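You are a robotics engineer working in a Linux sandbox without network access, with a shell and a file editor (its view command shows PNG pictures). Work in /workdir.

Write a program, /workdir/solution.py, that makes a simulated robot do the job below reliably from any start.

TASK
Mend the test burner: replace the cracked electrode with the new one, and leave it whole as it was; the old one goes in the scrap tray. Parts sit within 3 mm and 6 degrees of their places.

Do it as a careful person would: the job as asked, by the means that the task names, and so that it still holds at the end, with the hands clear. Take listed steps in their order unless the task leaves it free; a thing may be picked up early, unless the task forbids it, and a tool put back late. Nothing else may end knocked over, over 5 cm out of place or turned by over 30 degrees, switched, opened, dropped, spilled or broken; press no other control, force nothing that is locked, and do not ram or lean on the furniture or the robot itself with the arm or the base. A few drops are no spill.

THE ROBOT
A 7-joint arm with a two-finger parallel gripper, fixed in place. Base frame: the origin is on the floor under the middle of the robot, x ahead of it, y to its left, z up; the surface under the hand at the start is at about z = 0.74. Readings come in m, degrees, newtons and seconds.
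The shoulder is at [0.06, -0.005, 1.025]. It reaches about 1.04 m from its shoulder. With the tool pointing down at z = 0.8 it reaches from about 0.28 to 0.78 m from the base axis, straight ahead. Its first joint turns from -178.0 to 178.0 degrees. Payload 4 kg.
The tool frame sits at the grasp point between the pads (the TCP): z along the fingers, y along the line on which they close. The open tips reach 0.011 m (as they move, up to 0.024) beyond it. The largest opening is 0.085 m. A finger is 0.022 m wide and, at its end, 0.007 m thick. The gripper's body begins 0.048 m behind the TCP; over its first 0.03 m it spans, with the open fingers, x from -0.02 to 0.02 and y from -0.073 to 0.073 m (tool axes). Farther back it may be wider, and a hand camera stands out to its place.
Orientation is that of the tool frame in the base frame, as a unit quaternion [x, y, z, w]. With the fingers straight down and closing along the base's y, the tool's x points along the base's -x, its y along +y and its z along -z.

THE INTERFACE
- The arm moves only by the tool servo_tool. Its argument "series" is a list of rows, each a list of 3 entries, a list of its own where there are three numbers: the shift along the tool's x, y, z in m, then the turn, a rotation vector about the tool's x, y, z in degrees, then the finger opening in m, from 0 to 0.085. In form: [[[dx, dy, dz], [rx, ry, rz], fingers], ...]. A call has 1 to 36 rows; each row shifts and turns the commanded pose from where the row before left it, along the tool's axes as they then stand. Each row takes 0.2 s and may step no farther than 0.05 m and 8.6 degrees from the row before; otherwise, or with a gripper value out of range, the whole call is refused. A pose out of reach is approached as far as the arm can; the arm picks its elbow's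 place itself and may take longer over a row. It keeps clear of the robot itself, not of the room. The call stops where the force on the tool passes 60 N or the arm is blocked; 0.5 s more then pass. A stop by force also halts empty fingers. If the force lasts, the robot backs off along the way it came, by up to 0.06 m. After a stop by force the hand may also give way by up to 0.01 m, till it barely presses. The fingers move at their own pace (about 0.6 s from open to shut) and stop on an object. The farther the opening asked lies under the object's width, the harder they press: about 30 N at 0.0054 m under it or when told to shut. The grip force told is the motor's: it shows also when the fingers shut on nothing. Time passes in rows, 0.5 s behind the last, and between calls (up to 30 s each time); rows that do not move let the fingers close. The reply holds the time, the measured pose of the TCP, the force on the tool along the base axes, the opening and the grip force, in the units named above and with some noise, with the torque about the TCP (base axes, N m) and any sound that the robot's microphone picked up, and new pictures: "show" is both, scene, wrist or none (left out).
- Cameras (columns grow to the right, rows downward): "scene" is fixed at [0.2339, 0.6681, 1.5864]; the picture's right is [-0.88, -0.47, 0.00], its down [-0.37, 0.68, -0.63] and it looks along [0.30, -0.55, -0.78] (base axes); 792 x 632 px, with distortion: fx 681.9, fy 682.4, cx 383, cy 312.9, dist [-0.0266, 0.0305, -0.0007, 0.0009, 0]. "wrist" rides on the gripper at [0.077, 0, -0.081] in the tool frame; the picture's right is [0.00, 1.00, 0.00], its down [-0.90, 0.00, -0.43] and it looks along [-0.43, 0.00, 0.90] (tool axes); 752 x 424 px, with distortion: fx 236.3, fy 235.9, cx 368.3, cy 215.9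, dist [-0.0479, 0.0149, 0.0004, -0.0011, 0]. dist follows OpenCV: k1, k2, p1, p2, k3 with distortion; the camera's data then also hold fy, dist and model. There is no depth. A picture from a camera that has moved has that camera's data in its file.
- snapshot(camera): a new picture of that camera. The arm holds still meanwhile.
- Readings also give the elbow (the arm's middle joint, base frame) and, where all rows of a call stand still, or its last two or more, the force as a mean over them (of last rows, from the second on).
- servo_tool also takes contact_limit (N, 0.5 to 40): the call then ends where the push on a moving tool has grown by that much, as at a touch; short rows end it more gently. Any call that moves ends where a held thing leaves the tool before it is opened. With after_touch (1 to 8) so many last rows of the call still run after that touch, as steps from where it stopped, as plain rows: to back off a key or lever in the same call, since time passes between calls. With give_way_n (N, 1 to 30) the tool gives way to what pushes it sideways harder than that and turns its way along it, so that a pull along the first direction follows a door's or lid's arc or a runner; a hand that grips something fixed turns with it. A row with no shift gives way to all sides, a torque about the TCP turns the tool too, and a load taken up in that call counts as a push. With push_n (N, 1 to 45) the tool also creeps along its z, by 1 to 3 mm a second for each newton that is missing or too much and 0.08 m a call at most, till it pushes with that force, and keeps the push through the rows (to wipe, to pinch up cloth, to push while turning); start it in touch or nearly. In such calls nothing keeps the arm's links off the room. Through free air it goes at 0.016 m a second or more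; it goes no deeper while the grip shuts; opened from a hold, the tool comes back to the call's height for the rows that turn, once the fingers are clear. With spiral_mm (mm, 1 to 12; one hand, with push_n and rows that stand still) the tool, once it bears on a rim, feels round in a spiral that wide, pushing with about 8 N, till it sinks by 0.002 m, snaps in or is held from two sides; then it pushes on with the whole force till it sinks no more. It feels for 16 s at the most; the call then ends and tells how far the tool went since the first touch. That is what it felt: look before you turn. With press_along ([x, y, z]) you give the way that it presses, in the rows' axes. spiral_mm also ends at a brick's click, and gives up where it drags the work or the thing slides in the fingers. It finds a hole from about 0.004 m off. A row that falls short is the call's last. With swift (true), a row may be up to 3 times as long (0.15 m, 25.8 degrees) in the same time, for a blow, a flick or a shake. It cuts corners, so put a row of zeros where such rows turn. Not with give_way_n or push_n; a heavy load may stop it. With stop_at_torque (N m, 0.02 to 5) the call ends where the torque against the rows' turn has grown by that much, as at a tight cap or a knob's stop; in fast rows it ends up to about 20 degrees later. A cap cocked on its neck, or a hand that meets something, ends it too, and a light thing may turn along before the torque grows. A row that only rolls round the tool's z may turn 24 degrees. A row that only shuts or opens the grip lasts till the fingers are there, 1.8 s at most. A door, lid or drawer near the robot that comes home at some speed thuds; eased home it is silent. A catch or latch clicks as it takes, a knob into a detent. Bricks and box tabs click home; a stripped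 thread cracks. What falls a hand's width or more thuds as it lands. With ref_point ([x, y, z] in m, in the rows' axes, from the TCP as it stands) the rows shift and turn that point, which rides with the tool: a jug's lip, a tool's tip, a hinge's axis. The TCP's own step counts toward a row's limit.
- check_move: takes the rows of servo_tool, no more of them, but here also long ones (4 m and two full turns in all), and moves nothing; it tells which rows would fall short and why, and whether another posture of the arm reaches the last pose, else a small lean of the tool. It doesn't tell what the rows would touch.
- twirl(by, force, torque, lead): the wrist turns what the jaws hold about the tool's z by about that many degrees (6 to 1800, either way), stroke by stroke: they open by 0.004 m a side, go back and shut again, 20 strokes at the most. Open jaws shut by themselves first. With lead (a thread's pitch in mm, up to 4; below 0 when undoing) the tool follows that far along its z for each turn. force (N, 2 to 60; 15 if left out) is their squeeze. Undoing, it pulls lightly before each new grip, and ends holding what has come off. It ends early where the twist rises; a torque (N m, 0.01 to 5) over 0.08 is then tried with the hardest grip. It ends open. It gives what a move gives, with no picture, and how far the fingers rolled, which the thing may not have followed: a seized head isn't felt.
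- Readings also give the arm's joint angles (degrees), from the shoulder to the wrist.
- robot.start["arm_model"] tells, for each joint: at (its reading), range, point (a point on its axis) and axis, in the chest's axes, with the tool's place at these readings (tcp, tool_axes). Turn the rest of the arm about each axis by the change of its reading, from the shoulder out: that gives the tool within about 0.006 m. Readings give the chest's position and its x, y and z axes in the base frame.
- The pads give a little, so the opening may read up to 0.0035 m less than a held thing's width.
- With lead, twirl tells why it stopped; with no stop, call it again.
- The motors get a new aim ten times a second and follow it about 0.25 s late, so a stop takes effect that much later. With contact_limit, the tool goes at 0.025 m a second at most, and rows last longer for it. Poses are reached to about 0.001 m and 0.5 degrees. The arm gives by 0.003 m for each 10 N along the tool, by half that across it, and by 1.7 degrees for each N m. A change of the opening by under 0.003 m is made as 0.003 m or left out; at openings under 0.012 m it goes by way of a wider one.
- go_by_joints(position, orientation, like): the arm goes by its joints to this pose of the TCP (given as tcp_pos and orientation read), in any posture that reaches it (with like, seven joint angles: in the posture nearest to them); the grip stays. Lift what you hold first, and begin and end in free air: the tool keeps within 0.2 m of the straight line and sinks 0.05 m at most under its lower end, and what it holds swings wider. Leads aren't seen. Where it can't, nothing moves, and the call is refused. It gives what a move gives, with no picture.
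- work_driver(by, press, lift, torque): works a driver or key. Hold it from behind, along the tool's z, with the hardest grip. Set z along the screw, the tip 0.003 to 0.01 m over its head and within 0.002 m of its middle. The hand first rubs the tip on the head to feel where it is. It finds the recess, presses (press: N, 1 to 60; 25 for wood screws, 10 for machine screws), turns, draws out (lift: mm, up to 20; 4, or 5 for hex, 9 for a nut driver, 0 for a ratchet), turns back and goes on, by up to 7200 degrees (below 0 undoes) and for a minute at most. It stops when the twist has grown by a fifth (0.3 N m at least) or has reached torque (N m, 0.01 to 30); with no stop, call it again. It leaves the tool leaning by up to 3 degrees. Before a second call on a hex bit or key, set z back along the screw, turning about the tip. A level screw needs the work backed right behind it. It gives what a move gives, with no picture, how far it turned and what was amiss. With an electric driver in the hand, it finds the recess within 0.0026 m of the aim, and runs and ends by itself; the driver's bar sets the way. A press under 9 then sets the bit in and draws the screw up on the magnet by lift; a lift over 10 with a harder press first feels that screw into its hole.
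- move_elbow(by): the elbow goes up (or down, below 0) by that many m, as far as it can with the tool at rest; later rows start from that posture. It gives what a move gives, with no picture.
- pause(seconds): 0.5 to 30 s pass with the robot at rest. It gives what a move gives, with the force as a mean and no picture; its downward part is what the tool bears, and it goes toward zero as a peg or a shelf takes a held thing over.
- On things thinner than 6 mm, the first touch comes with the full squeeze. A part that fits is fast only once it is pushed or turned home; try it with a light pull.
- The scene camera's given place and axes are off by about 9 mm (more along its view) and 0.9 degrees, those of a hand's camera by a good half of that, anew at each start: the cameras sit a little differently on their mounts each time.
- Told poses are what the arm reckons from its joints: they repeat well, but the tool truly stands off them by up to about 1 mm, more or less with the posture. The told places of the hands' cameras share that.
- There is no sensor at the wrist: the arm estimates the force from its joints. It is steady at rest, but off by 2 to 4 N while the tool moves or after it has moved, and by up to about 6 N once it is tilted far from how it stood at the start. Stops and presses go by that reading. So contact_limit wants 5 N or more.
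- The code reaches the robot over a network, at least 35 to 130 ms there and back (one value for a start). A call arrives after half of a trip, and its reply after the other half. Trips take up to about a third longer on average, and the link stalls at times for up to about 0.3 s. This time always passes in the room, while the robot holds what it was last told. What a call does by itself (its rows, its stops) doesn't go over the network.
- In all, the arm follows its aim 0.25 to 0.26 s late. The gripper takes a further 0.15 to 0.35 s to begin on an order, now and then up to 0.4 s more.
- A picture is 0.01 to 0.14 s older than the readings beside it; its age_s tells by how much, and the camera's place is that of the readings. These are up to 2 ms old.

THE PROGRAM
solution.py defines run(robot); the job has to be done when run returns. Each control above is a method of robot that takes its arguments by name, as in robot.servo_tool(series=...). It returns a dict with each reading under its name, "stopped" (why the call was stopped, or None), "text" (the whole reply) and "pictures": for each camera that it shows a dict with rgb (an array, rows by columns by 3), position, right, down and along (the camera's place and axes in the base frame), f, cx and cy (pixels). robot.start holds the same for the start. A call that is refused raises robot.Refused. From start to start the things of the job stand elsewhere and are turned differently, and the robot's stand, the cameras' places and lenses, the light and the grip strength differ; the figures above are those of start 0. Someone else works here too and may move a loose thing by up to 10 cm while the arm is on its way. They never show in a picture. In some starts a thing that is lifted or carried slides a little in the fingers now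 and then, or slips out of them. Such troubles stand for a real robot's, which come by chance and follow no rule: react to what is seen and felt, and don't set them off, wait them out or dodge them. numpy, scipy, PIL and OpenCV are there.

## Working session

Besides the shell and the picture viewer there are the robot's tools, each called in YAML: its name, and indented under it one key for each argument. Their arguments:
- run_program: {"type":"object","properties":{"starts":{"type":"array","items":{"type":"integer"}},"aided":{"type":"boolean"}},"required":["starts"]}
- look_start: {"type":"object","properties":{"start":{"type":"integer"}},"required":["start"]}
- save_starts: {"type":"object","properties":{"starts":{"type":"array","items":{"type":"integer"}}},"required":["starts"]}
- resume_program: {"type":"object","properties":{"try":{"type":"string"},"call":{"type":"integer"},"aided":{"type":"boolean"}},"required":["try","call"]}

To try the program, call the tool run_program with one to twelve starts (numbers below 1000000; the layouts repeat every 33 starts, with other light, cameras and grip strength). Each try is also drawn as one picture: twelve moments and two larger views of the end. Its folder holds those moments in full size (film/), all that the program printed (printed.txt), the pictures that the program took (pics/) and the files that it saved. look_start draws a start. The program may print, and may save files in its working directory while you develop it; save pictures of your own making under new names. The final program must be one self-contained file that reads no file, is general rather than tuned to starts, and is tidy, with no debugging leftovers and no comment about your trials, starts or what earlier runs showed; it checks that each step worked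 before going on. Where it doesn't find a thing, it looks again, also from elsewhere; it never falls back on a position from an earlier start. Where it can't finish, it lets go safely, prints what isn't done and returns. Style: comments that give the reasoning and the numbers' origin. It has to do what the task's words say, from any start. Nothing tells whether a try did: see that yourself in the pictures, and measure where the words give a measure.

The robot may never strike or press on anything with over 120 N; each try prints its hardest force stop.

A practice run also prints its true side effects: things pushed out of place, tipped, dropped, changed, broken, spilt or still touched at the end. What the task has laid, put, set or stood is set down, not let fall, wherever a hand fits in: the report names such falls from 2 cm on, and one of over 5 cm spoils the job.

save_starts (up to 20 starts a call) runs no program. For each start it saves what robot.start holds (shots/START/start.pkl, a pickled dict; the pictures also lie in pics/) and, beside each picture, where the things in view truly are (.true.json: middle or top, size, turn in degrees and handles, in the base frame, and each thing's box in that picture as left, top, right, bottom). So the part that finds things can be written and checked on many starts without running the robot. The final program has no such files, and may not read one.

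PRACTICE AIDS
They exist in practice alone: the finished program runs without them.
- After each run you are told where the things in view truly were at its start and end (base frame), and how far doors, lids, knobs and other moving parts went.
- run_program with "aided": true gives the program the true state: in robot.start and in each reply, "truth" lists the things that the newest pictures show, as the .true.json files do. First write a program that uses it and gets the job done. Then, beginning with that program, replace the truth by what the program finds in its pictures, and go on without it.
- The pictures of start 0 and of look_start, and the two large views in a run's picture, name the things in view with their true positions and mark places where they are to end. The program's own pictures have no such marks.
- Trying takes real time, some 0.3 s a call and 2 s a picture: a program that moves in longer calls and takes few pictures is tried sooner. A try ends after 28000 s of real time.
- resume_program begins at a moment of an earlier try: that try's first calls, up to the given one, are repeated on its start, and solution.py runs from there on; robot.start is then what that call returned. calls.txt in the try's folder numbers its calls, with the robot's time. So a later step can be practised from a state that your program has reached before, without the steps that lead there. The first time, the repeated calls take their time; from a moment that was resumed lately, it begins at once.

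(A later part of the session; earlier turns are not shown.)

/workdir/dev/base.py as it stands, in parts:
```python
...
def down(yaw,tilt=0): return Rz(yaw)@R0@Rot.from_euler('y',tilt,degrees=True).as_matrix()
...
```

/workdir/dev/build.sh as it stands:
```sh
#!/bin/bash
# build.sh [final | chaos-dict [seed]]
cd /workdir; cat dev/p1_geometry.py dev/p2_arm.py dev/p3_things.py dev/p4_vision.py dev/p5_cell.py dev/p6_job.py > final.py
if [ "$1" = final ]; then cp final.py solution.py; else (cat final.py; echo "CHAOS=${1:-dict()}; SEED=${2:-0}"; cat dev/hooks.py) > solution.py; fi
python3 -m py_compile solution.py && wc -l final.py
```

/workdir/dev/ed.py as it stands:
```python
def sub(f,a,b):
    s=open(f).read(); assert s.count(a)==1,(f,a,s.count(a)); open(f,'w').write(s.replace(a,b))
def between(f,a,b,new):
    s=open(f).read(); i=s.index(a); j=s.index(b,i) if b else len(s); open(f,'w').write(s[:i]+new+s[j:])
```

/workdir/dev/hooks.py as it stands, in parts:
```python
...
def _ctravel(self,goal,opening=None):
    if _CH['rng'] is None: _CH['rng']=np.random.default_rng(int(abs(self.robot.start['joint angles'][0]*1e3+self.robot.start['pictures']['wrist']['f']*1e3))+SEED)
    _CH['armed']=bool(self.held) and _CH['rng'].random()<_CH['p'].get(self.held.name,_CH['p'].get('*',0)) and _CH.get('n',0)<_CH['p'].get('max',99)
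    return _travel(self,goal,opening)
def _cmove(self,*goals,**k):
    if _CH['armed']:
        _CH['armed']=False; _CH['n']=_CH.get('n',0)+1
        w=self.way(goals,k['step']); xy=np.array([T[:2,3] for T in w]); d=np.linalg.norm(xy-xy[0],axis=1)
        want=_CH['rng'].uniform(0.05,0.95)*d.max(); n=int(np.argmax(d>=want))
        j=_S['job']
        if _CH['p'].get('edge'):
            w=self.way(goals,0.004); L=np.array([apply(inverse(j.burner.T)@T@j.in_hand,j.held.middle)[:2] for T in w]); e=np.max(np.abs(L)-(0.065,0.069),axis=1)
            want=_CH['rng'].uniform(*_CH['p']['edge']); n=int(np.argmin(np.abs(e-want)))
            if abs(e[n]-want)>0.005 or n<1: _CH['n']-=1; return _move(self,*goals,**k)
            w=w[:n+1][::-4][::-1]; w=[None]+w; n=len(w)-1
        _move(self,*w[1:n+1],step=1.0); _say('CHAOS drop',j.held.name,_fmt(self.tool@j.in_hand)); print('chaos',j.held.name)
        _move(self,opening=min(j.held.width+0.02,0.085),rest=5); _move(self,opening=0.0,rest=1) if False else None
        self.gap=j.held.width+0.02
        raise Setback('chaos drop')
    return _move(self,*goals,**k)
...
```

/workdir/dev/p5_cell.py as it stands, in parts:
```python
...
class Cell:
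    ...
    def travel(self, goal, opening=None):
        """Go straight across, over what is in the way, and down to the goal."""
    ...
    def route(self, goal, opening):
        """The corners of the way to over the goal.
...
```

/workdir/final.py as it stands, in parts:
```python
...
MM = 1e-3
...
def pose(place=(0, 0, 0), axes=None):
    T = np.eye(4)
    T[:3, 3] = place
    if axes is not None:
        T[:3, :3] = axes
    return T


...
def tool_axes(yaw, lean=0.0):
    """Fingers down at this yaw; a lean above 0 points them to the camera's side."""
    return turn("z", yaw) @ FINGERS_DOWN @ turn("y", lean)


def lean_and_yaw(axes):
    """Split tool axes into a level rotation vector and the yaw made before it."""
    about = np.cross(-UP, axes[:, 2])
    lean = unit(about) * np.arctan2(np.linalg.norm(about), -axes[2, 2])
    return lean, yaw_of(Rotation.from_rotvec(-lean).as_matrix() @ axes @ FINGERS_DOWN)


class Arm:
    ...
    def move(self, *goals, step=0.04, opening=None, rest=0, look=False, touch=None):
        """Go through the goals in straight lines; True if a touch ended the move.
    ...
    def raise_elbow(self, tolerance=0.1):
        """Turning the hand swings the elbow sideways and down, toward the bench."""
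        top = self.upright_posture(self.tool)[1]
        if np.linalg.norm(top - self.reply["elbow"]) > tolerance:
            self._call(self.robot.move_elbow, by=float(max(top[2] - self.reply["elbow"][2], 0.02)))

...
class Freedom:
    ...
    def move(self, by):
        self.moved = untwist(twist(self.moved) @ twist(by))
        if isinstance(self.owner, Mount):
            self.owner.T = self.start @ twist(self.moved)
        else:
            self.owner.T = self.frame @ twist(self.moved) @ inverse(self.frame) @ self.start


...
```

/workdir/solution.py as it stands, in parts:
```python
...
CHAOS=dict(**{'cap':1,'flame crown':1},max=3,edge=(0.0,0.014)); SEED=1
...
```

```bash
cd /workdir; cat > dev/brief.sh <<'E'
#!/bin/bash
# brief.sh RUNGLOB : the story after each drop
for f in /workdir/runs/$1/log.txt; do echo "## $f"; grep -h "CHAOS\|choose\|SETB\|MOVED\|TEXT\|TRANS\|plan" $f | awk '/CHAOS|SETB|MOVED/{n=7} n>0{print; n--}' | grep -v "chaos drop\|plan None" | sed 's/  */ /g; s/ yaw=[-0-9.]*//g; s/c[0-9]* p/p/; s/cpu=[0-9]*//; s/^ *[0-9.]* //' | cut -c1-140; done
E
chmod +x dev/brief.sh; dev/brief.sh "023_start*"
```

```text
## /workdir/runs/023_start17/log.txt
p17 CHAOS drop cap uvz=[ 0.2 72.84 61.59] tilt=0.6
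p19 choose cap True uvz=[ -9.88 136.29 13.46] tilt=180.0 ERR=[ 1.58 0.33 -0.33] true tilt=180
p21 choose cap True uvz=[ -9.85 136.65 13.41] tilt=180.0 ERR=[ 1.34 0.6 -0.39] true tilt=180
p21 === TRANSFER cap on_bench 
p21 plan rel lean=40 aside=-7.5 depth=2.0 strain=0.74
p28 choose cap True uvz=[-165.22 305.29 -0.15] tilt=0.0 ERR=[ 1.24 0.95 -0.14] true tilt=0
p32 CHAOS drop flame crown uvz=[-0.77 76.36 41.26] tilt=0.5
p34 choose flame crown True uvz=[-12.23 112.63 0.08] tilt=0.1 ERR=[ 1.67 -0.05 -0.17] true tilt=0
p34 === TRANSFER flame crown on_bench 
p34 plan rel lean=0 aside=-0.0 depth=6.3 strain=0.65
p41 === TRANSFER cracked electrode in_tray 
p41 plan rel lean=20 aside=-0.0 depth=8.0 strain=0.56
p46 choose scrap tray True uvz=[ 49.57 300.58 -0.62] tilt=0.6 ERR=[ 1.28 -0.4 -0.01] true tilt=0
p59 CHAOS drop flame crown uvz=[-7.44 80.05 41.92] tilt=0.4
p61 choose flame crown False None 
p61 choose flame crown True uvz=[ 2.27 107.11 5.06] tilt=31.3 ERR=[ 1.55 -0.5 -0.62] true tilt=32
p61 === TRANSFER flame crown on_bench 
p61 plan rel lean=15 aside=-0.0 depth=4.4 strain=0.96
p68 === TRANSFER flame crown on_seat 
p68 plan rel lean=0 aside=-0.0 depth=6.3 strain=0.69
p72 SETBACK travel the arm was stopped: stopped in row 14: the held thing left the tool; the commanded pose is now the measured one
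p74 choose flame crown True uvz=[ 9.37 151.52 -0.27] tilt=0.0 ERR=[ 1.43 -0.29 -0.52] true tilt=0
p76 choose flame crown True uvz=[ 9.3 151.5 0.3] tilt=0.1 ERR=[ 1.37 -0.33 0.06] true tilt=0
p76 === TRANSFER flame crown on_seat 
p76 plan rel lean=0 aside=-0.0 depth=6.3 strain=0.67
p83 === TRANSFER cap on_seat 
p83 plan rel lean=0 aside=-0.0 depth=6.5 strain=0.56
## /workdir/runs/023_start22/log.txt
p29 CHAOS drop cap uvz=[-18.81 77.91 57.47] tilt=0.1
p31 choose cap True uvz=[ 6.86 139.1 13.36] tilt=180.0 ERR=[-0.89 0.57 -0. ] true tilt=180
p33 choose cap True uvz=[ 7.26 139.43 13.1 ] tilt=180.0 ERR=[-0.49 0.89 -0.27] true tilt=180
p33 === TRANSFER cap on_bench 
p33 plan rel lean=40 aside=-7.5 depth=2.0 strain=0.23
p37 TEXT out of reach, approached as far as the arm can: row 27 (row 27: joint 4 at its end (1 is at the shoulder); short by 0.012 m and 4.0
p37 SETBACK travel the arm fell short of its goal
p38 SETBACK place the cap cannot be set down as it is held
p40 choose cap True uvz=[ 7.11 -129.71 13.52] tilt=180.0 ERR=[0.51 0.76 0.16] true tilt=180
p40 === TRANSFER cap on_bench 
p40 plan rel lean=40 aside=-7.5 depth=2.0 strain=0.49
p44 TEXT out of reach, approached as far as the arm can: row 1
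p47 choose cap True uvz=[ -80.56 -305.6 0.11] tilt=0.0 ERR=[ 0.62 -0.51 0.54] true tilt=0
p51 CHAOS drop flame crown uvz=[-18.96 76.23 40.73] tilt=0.7
p53 choose flame crown True uvz=[ 8.92 114.63 0.14] tilt=0.0 ERR=[-0.7 0.12 0.32] true tilt=0
p55 choose flame crown True uvz=[ 9.24 115.04 0.39] tilt=0.1 ERR=[-0.37 0.54 0.58] true tilt=0
p55 === TRANSFER flame crown on_bench 
p55 plan rel lean=0 aside=-0.0 depth=6.3 strain=0.70
p62 === TRANSFER cracked electrode in_tray 
p62 plan rel lean=0 aside=-0.0 depth=8.0 strain=0.47
## /workdir/runs/023_start23/log.txt
p17 CHAOS drop cap uvz=[-3.9 74.76 58.01] tilt=0.3
p19 choose cap True uvz=[ -3.84 132.97 13.53] tilt=180.0 ERR=[ 0.22 0.69 -0.07] true tilt=180
p21 choose cap True uvz=[ -3.93 133.05 13.36] tilt=180.0 ERR=[ 0.09 0.68 -0.25] true tilt=180
p21 === TRANSFER cap on_bench 
p21 plan rel lean=0 aside=-0.0 depth=4.5 strain=0.70
p39 CHAOS drop flame crown uvz=[-59.69 -73.61 45.06] tilt=0.3
p41 choose flame crown False None 
p41 choose flame crown True uvz=[ -57.49 -106.33 4.5 ] tilt=31.4 ERR=[-0.32 0.33 -0.99] true tilt=32
p43 choose flame crown True uvz=[ -57.44 -106.25 4.61] tilt=31.4 ERR=[-0.33 0.44 -0.88] true tilt=32
p43 === TRANSFER flame crown on_bench 
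p43 plan rel lean=26 aside=-0.0 depth=6.3 strain=0.85
p50 === TRANSFER cracked electrode in_tray 
p66 MOVED seen
p66 SETBACK confirm the flame crown is not where it was
p68 choose flame crown True uvz=[-122.71 -49.04 -0.17] tilt=0.1 ERR=[-0.34 0.86 -0.22] true tilt=0
p68 === TRANSFER flame crown on_seat 
p68 plan rel lean=0 aside=-0.0 depth=6.3 strain=0.38
p72 CHAOS drop flame crown uvz=[-77.48 -31.83 51.72] tilt=0.3
p74 choose flame crown True uvz=[-123.1 -28.98 -0.55] tilt=0.1 ERR=[-0.78 0.83 -0.6 ] true tilt=0
p76 choose flame crown True uvz=[-122.89 -29. -0.51] tilt=0.2 ERR=[-0.61 0.97 -0.56] true tilt=0
p76 === TRANSFER flame crown on_seat 
p76 plan rel lean=0 aside=-0.0 depth=6.3 strain=0.62
p83 === TRANSFER cap on_seat 
p83 plan rel lean=0 aside=-0.0 depth=6.5 strain=0.51
## /workdir/runs/023_start25/log.txt
p17 CHAOS drop cap uvz=[-16.58 76.91 61.29] tilt=0.1
p19 choose cap True uvz=[-12.85 135.76 13.47] tilt=180.0 ERR=[ 1.01 -0.37 0.13] true tilt=180
p21 choose cap True uvz=[-12.77 136.09 13.31] tilt=180.0 ERR=[ 0.83 -0.08 -0.03] true tilt=180
p21 === TRANSFER cap on_bench 
p21 plan rel lean=35 aside=-4.0 depth=1.1 strain=0.92
p25 CHAOS drop cap uvz=[-16.95 75.71 63.83] tilt=165.4
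p27 choose cap True uvz=[-11.43 174.98 -0.21] tilt=0.1 ERR=[0.25 0.33 0.26] true tilt=0
p29 choose cap True uvz=[-10.76 175.24 -0.13] tilt=0.1 ERR=[0.54 0.98 0.33] true tilt=0
p29 === TRANSFER flame crown on_bench 
p29 plan rel lean=0 aside=-0.0 depth=6.3 strain=0.76
p33 CHAOS drop flame crown uvz=[-10.17 -75.54 40.93] tilt=0.2
p35 choose flame crown False None 
p35 choose flame crown True uvz=[ 10.48 -117.06 5.55] tilt=31.8 ERR=[ 0.22 -0.15 0.26] true tilt=32
p37 choose flame crown True uvz=[ 10.55 -116.94 5.32] tilt=31.7 ERR=[ 0.18 -0.06 0.05] true tilt=32
p37 === TRANSFER flame crown on_bench 
p37 plan rel lean=3 aside=-0.0 depth=2.8 strain=0.99
p44 === TRANSFER cracked electrode in_tray 
p62 SETBACK travel the arm was stopped: stopped in row 11: the held thing left the tool; the commanded pose is now the measured one
p64 choose flame crown True uvz=[ -12.98 -208.5 0.16] tilt=0.1 ERR=[0.73 0.51 0.37] true tilt=0
p64 === TRANSFER flame crown on_seat 
p64 plan rel lean=0 aside=-0.0 depth=6.3 strain=0.60
p71 === TRANSFER cap on_seat 
p71 plan rel lean=0 aside=-0.0 depth=6.5 strain=0.81
p78 === TRANSFER pan support on_seat 
```

```bash
cd /workdir/dev; python3 - <<'E'
from ed import *
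between('p5_cell.py','    def travel(self','    def route(','''    def travel(self, goal, opening=None):
        """Go straight across, over what is in the way, and down to the goal.

        Where the arm cannot follow, it tries with its elbow up and its fingers down.
        """
        arm, stops = self.arm, [goal]
        for tries_left in (2, 1, 0):
            try:
                for stop in stops:
                    arm.move(*self.route(stop, opening), step=0.015 if self.held else 0.04,
                             opening=opening)
                break
            except FellShort:
                if not tries_left:
                    raise
                arm.raise_elbow(0.0)
                stops = [pose(goal[:3, 3], tool_axes(lean_and_yaw(goal[:3, :3])[1])), goal]
        arm.raise_elbow()
        if arm.aim[2, 3] > goal[2, 3] + 0.5 * MM:
            arm.move(goal, step=0.015)

''')
E
./build.sh "dict(**{'cracked electrode':1,'new electrode':1},max=2,edge=(-0.035,0.008))" 1; sed -i "s/_CH.get('n',0)<_CH\['p'\].get('max',99)/_CH.get('n',0)<_CH['p'].get('max',99) and _CH.get(self.held.name,0)<_CH['p'].get('each',99)/; s/        _move(self,\*w\[1:n+1\],step=1.0);/        _CH[j.held.name]=_CH.get(j.held.name,0)+1; _move(self,*w[1:n+1],step=1.0);/" hooks.py;  ./build.sh "dict(**{'cracked electrode':1,'new electrode':1},each=1,edge=(-0.028,0.008))" 1
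```

```text
1699 final.py
1699 final.py
```

run_program:
  starts: [27,31,33,34,35,36]
  aided: true

```text
start 27: the program ran to its end; ended at 866 s after 222 calls; force stops 0; side effects: none; picture: runs/024_start27/film.png
truly, at the start (base frame, m): new electrode middle [0.385, 0.142, 0.759], turned -146.0 degrees; flame crown middle [0.52, 0.2, 0.789], turned 180.0 degrees; enamel cap middle [0.52, 0.2, 0.807], turned -90.0 degrees; pan support middle [0.52, 0.2, 0.801], turned -90.0 degrees; cracked electrode middle [0.489, 0.2, 0.792], turned -90.0 degrees; scrap tray top [0.57, 0.5, 0.746], turned -90.0 degrees; scrap tray middle [0.57, 0.5, 0.757], turned -90.0 degrees
truly, at the end (base frame, m): new electrode middle [0.469, 0.189, 0.789], turned -156.0 degrees; flame crown middle [0.461, -0.051, 0.757], turned 117.0 degrees; enamel cap middle [0.48, 0.359, 0.747], turned -90.0 degrees; pan support middle [0.381, 0.36, 0.771], turned -90.0 degrees; cracked electrode middle [0.571, 0.501, 0.753], turned -59.0 degrees; scrap tray top [0.57, 0.5, 0.746], turned -90.0 degrees; scrap tray middle [0.57, 0.5, 0.757], turned -90.0 degrees
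chaos cracked electrode
setback 31 chaos drop
chaos new electrode
setback 44 chaos drop
setback 63 the flame crown is not where it was set down
setback 66 the new electrode is not where it was
setback 86 the new electrode was not found
Not done: the new electrode was not found.

start 31: the program ran to its end; ended at 1110 s after 550 calls; force stops 0; side effects: none; picture: runs/024_start31/film.png
truly, at the start (base frame, m): new electrode middle [0.334, 0.471, 0.759], turned -126.0 degrees; flame crown middle [0.439, 0.509, 0.789], turned -135.0 degrees; enamel cap middle [0.439, 0.509, 0.807], turned -45.0 degrees; pan support middle [0.439, 0.509, 0.801], turned -45.0 degrees; cracked electrode middle [0.417, 0.487, 0.792], turned -45.0 degrees; scrap tray top [0.262, 0.757, 0.746], turned -45.0 degrees; electrode board middle [0.615, 0.403, 0.749], turned -45.0 degrees
truly, at the end (base frame, m): new electrode middle [0.417, 0.488, 0.792], turned 116.0 degrees; flame crown middle [0.439, 0.509, 0.789], turned -137.0 degrees; enamel cap middle [0.438, 0.509, 0.807], turned -49.0 degrees; pan support middle [0.438, 0.508, 0.801], turned -45.0 degrees; cracked electrode middle [0.262, 0.757, 0.765], turned -75.0 degrees; scrap tray top [0.262, 0.757, 0.746], turned -45.0 degrees; electrode board middle [0.615, 0.403, 0.749], turned -45.0 degrees; leaflet middle [0.612, 0.79, 0.873], turned -42.0 degrees; scrap tray middle [0.262, 0.757, 0.757], turned -45.0 degrees
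setback 10 the arm was stopped: stopped in row 10: the held thing left the tool; the commanded pose is now the measured one
setback 19 the pan support is not where it was set down
chaos cracked electrode
setback 39 chaos drop
chaos new electrode
setback 52 chaos drop
setback 103 no way to grip the new electrode
setback 137 the new electrode cannot be set down as it is held
setback 138 the new electrode cannot be set down as it is held
setback 165 the new electrode cannot be set down as it is held
setback 166 the new electrode cannot be set down as it is held
The burner is whole again with the new electrode; the old one is in the scrap tray.

start 33: the program ran to its end; ended at 599 s after 275 calls; force stops 0; side effects: none; picture: runs/024_start33/film.png
truly, at the start (base frame, m): new electrode middle [0.46, -0.109, 0.759], turned 10.0 degrees; flame crown middle [0.52, 0.15, 0.789], turned 180.0 degrees; enamel cap middle [0.52, 0.15, 0.807], turned -90.0 degrees; pan support middle [0.52, 0.15, 0.801], turned -90.0 degrees; cracked electrode middle [0.489, 0.15, 0.792], turned -90.0 degrees; scrap tray top [0.57, 0.45, 0.746], turned -90.0 degrees
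truly, at the end (base frame, m): new electrode middle [0.489, 0.15, 0.792], turned -164.0 degrees; flame crown middle [0.52, 0.149, 0.789], turned -180.0 degrees; enamel cap middle [0.519, 0.15, 0.807], turned -90.0 degrees; pan support middle [0.521, 0.15, 0.801], turned -90.0 degrees; cracked electrode middle [0.572, 0.45, 0.765], turned -101.0 degrees; scrap tray top [0.57, 0.45, 0.746], turned -90.0 degrees; electrode board middle [0.57, -0.05, 0.749], turned -90.0 degrees; leaflet middle [0.798, 0.268, 0.873], turned -101.0 degrees; scrap tray middle [0.57, 0.45, 0.757], turned -90.0 degrees
chaos cracked electrode
setback 31 chaos drop
chaos new electrode
setback 44 chaos drop
The burner is whole again with the new electrode; the old one is in the scrap tray.

start 34: the program ran to its end; ended at 538 s after 238 calls; force stops 0; side effects: none; picture: runs/024_start34/film.png
truly, at the start (base frame, m): new electrode middle [0.487, 0.45, 0.759], turned 65.0 degrees; flame crown middle [0.333, 0.474, 0.789], turned -135.0 degrees; enamel cap middle [0.332, 0.474, 0.807], turned -45.0 degrees; pan support middle [0.332, 0.474, 0.801], turned -45.0 degrees; cracked electrode middle [0.311, 0.452, 0.792], turned -45.0 degrees; scrap tray top [0.156, 0.721, 0.746], turned -45.0 degrees; scrap tray middle [0.156, 0.721, 0.757], turned -45.0 degrees
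truly, at the end (base frame, m): new electrode middle [0.311, 0.452, 0.792], turned 120.0 degrees; flame crown middle [0.333, 0.474, 0.789], turned -138.0 degrees; enamel cap middle [0.332, 0.474, 0.807], turned -46.0 degrees; pan support middle [0.334, 0.474, 0.801], turned -45.0 degrees; cracked electrode middle [0.156, 0.722, 0.765], turned -90.0 degrees; scrap tray top [0.156, 0.721, 0.746], turned -45.0 degrees; electrode board middle [0.509, 0.368, 0.749], turned -45.0 degrees; leaflet middle [0.46, 0.704, 0.873], turned -53.0 degrees; scrap tray middle [0.156, 0.721, 0.757], turned -45.0 degrees
setback 23 the arm was stopped: stopped in row 10: the held thing left the tool; the commanded pose is now the measured one
chaos cracked electrode
setback 36 chaos drop
chaos new electrode
setback 49 chaos drop
The burner is whole again with the new electrode; the old one is in the scrap tray.

start 35: the program ran to its end; ended at 1287 s after 310 calls; force stops 0; side effects: none; picture: runs/024_start35/film.png
truly, at the start (base frame, m): new electrode middle [0.526, 0.464, 0.759], turned -70.0 degrees; flame crown middle [0.368, 0.438, 0.789], turned -135.0 degrees; enamel cap middle [0.368, 0.438, 0.807], turned -45.0 degrees; pan support middle [0.368, 0.438, 0.801], turned -45.0 degrees; cracked electrode middle [0.346, 0.416, 0.792], turned -45.0 degrees; scrap tray top [0.191, 0.686, 0.746], turned -45.0 degrees
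truly, at the end (base frame, m): new electrode middle [0.402, 0.45, 0.777], turned 128.0 degrees; flame crown middle [0.588, 0.218, 0.757], turned 105.0 degrees; enamel cap middle [0.257, 0.548, 0.747], turned -45.0 degrees; pan support middle [0.159, 0.439, 0.771], turned -45.0 degrees; cracked electrode middle [0.192, 0.687, 0.765], turned -38.0 degrees; scrap tray top [0.191, 0.686, 0.746], turned -45.0 degrees; scrap tray middle [0.191, 0.686, 0.757], turned -45.0 degrees
setback -1 the robot refused a move: it found no way there; nothing moved
chaos cracked electrode
setback 31 chaos drop
setback 38 the arm fell short of its goal
chaos new electrode
setback 44 chaos drop
setback 48 no way to grip the new electrode
setback 50 no way to grip the new electrode
setback 58 the fingers did not close on the new electrode
setback 62 no way to grip the new electrode
setback 68 the fingers did not close on the new electrode
setback 84 the new electrode is not where it was
setback 96 the new electrode is not where it was
setback 118 the new electrode was not found
Not done: the new electrode was not found.

start 36: the program ran to its end; ended at 628 s after 235 calls; force stops 0; side effects: none; picture: runs/024_start36/film.png
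truly, at the start (base frame, m): new electrode middle [0.566, 0.219, 0.759], turned -61.0 degrees; flame crown middle [0.403, 0.403, 0.789], turned -135.0 degrees; enamel cap middle [0.403, 0.403, 0.807], turned -45.0 degrees; pan support middle [0.403, 0.403, 0.801], turned -45.0 degrees; cracked electrode middle [0.381, 0.381, 0.792], turned -45.0 degrees; scrap tray top [0.226, 0.65, 0.746], turned -45.0 degrees
truly, at the end (base frame, m): new electrode middle [0.381, 0.381, 0.792], turned -56.0 degrees; flame crown middle [0.403, 0.403, 0.789], turned -136.0 degrees; enamel cap middle [0.403, 0.402, 0.807], turned -42.0 degrees; pan support middle [0.404, 0.403, 0.801], turned -45.0 degrees; cracked electrode middle [0.226, 0.65, 0.765], turned -67.0 degrees; scrap tray top [0.226, 0.651, 0.746], turned -45.0 degrees; electrode board middle [0.58, 0.297, 0.749], turned -45.0 degrees; leaflet middle [0.54, 0.664, 0.873], turned -33.0 degrees; scrap tray middle [0.226, 0.651, 0.757], turned -45.0 degrees
setback 13 the pan support is not where it was set down
chaos cracked electrode
setback 33 chaos drop
chaos new electrode
setback 46 chaos drop
The burner is whole again with the new electrode; the old one is in the scrap tray.
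```

```bash
cd /workdir; ls; ls dev; wc -l dev/p*.py; cat dev/build.sh; cat dev/brief.sh; ls runs | tail -20
```

```text
__pycache__
dev
final.py
pics
runs
shots
solution.py
start0
survey.py
base.py
brief.sh
build.sh
c1.py
c2.py
c3.py
cal009.pkl
calib.py
e1.py
e2.py
e3.py
e4.py
e5.py
e6.py
e7.py
ed.py
fit1.pkl
fit2.pkl
fit3.pkl
hooks.py
lib.py
model0.py
mont.py
p1_geometry.py
p1_old.py
p2_arm.py
p3_things.py
p4_vision.py
p5_cell.py
p6_job.py
rel.py
show.py
slides.py
t0.py
t1.py
t10.py
t11.py
t12.py
t13.py
t14.py
t2.py
t3.py
t4.py
t5.py
t6.py
t7.py
t8.py
t9.py
  253 dev/p1_geometry.py
  202 dev/p1_old.py
  207 dev/p2_arm.py
  179 dev/p3_things.py
  324 dev/p4_vision.py
  342 dev/p5_cell.py
  394 dev/p6_job.py
 1901 total
#!/bin/bash
# build.sh [final | chaos-dict [seed]]
cd /workdir; cat dev/p1_geometry.py dev/p2_arm.py dev/p3_things.py dev/p4_vision.py dev/p5_cell.py dev/p6_job.py > final.py
if [ "$1" = final ]; then cp final.py solution.py; else (cat final.py; echo "CHAOS=${1:-dict()}; SEED=${2:-0}"; cat dev/hooks.py) > solution.py; fi
python3 -m py_compile solution.py && wc -l final.py
#!/bin/bash
# brief.sh RUNGLOB : the story after each drop
for f in /workdir/runs/$1/log.txt; do echo "## $f"; grep -h "CHAOS\|choose\|SETB\|MOVED\|TEXT\|TRANS\|plan" $f | awk '/CHAOS|SETB|MOVED/{n=7} n>0{print; n--}' | grep -v "chaos drop\|plan None" | sed 's/  */ /g; s/ yaw=[-0-9.]*//g; s/c[0-9]* p/p/; s/cpu=[0-9]*//; s/^ *[0-9.]* //' | cut -c1-140; done
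019_start7
020_start13
020_start17
020_start21
020_start30
020_start6
020_start7
021_start30
022_start17
022_start21
023_start17
023_start22
023_start23
023_start25
024_start27
024_start31
024_start33
024_start34
024_start35
024_start36
```

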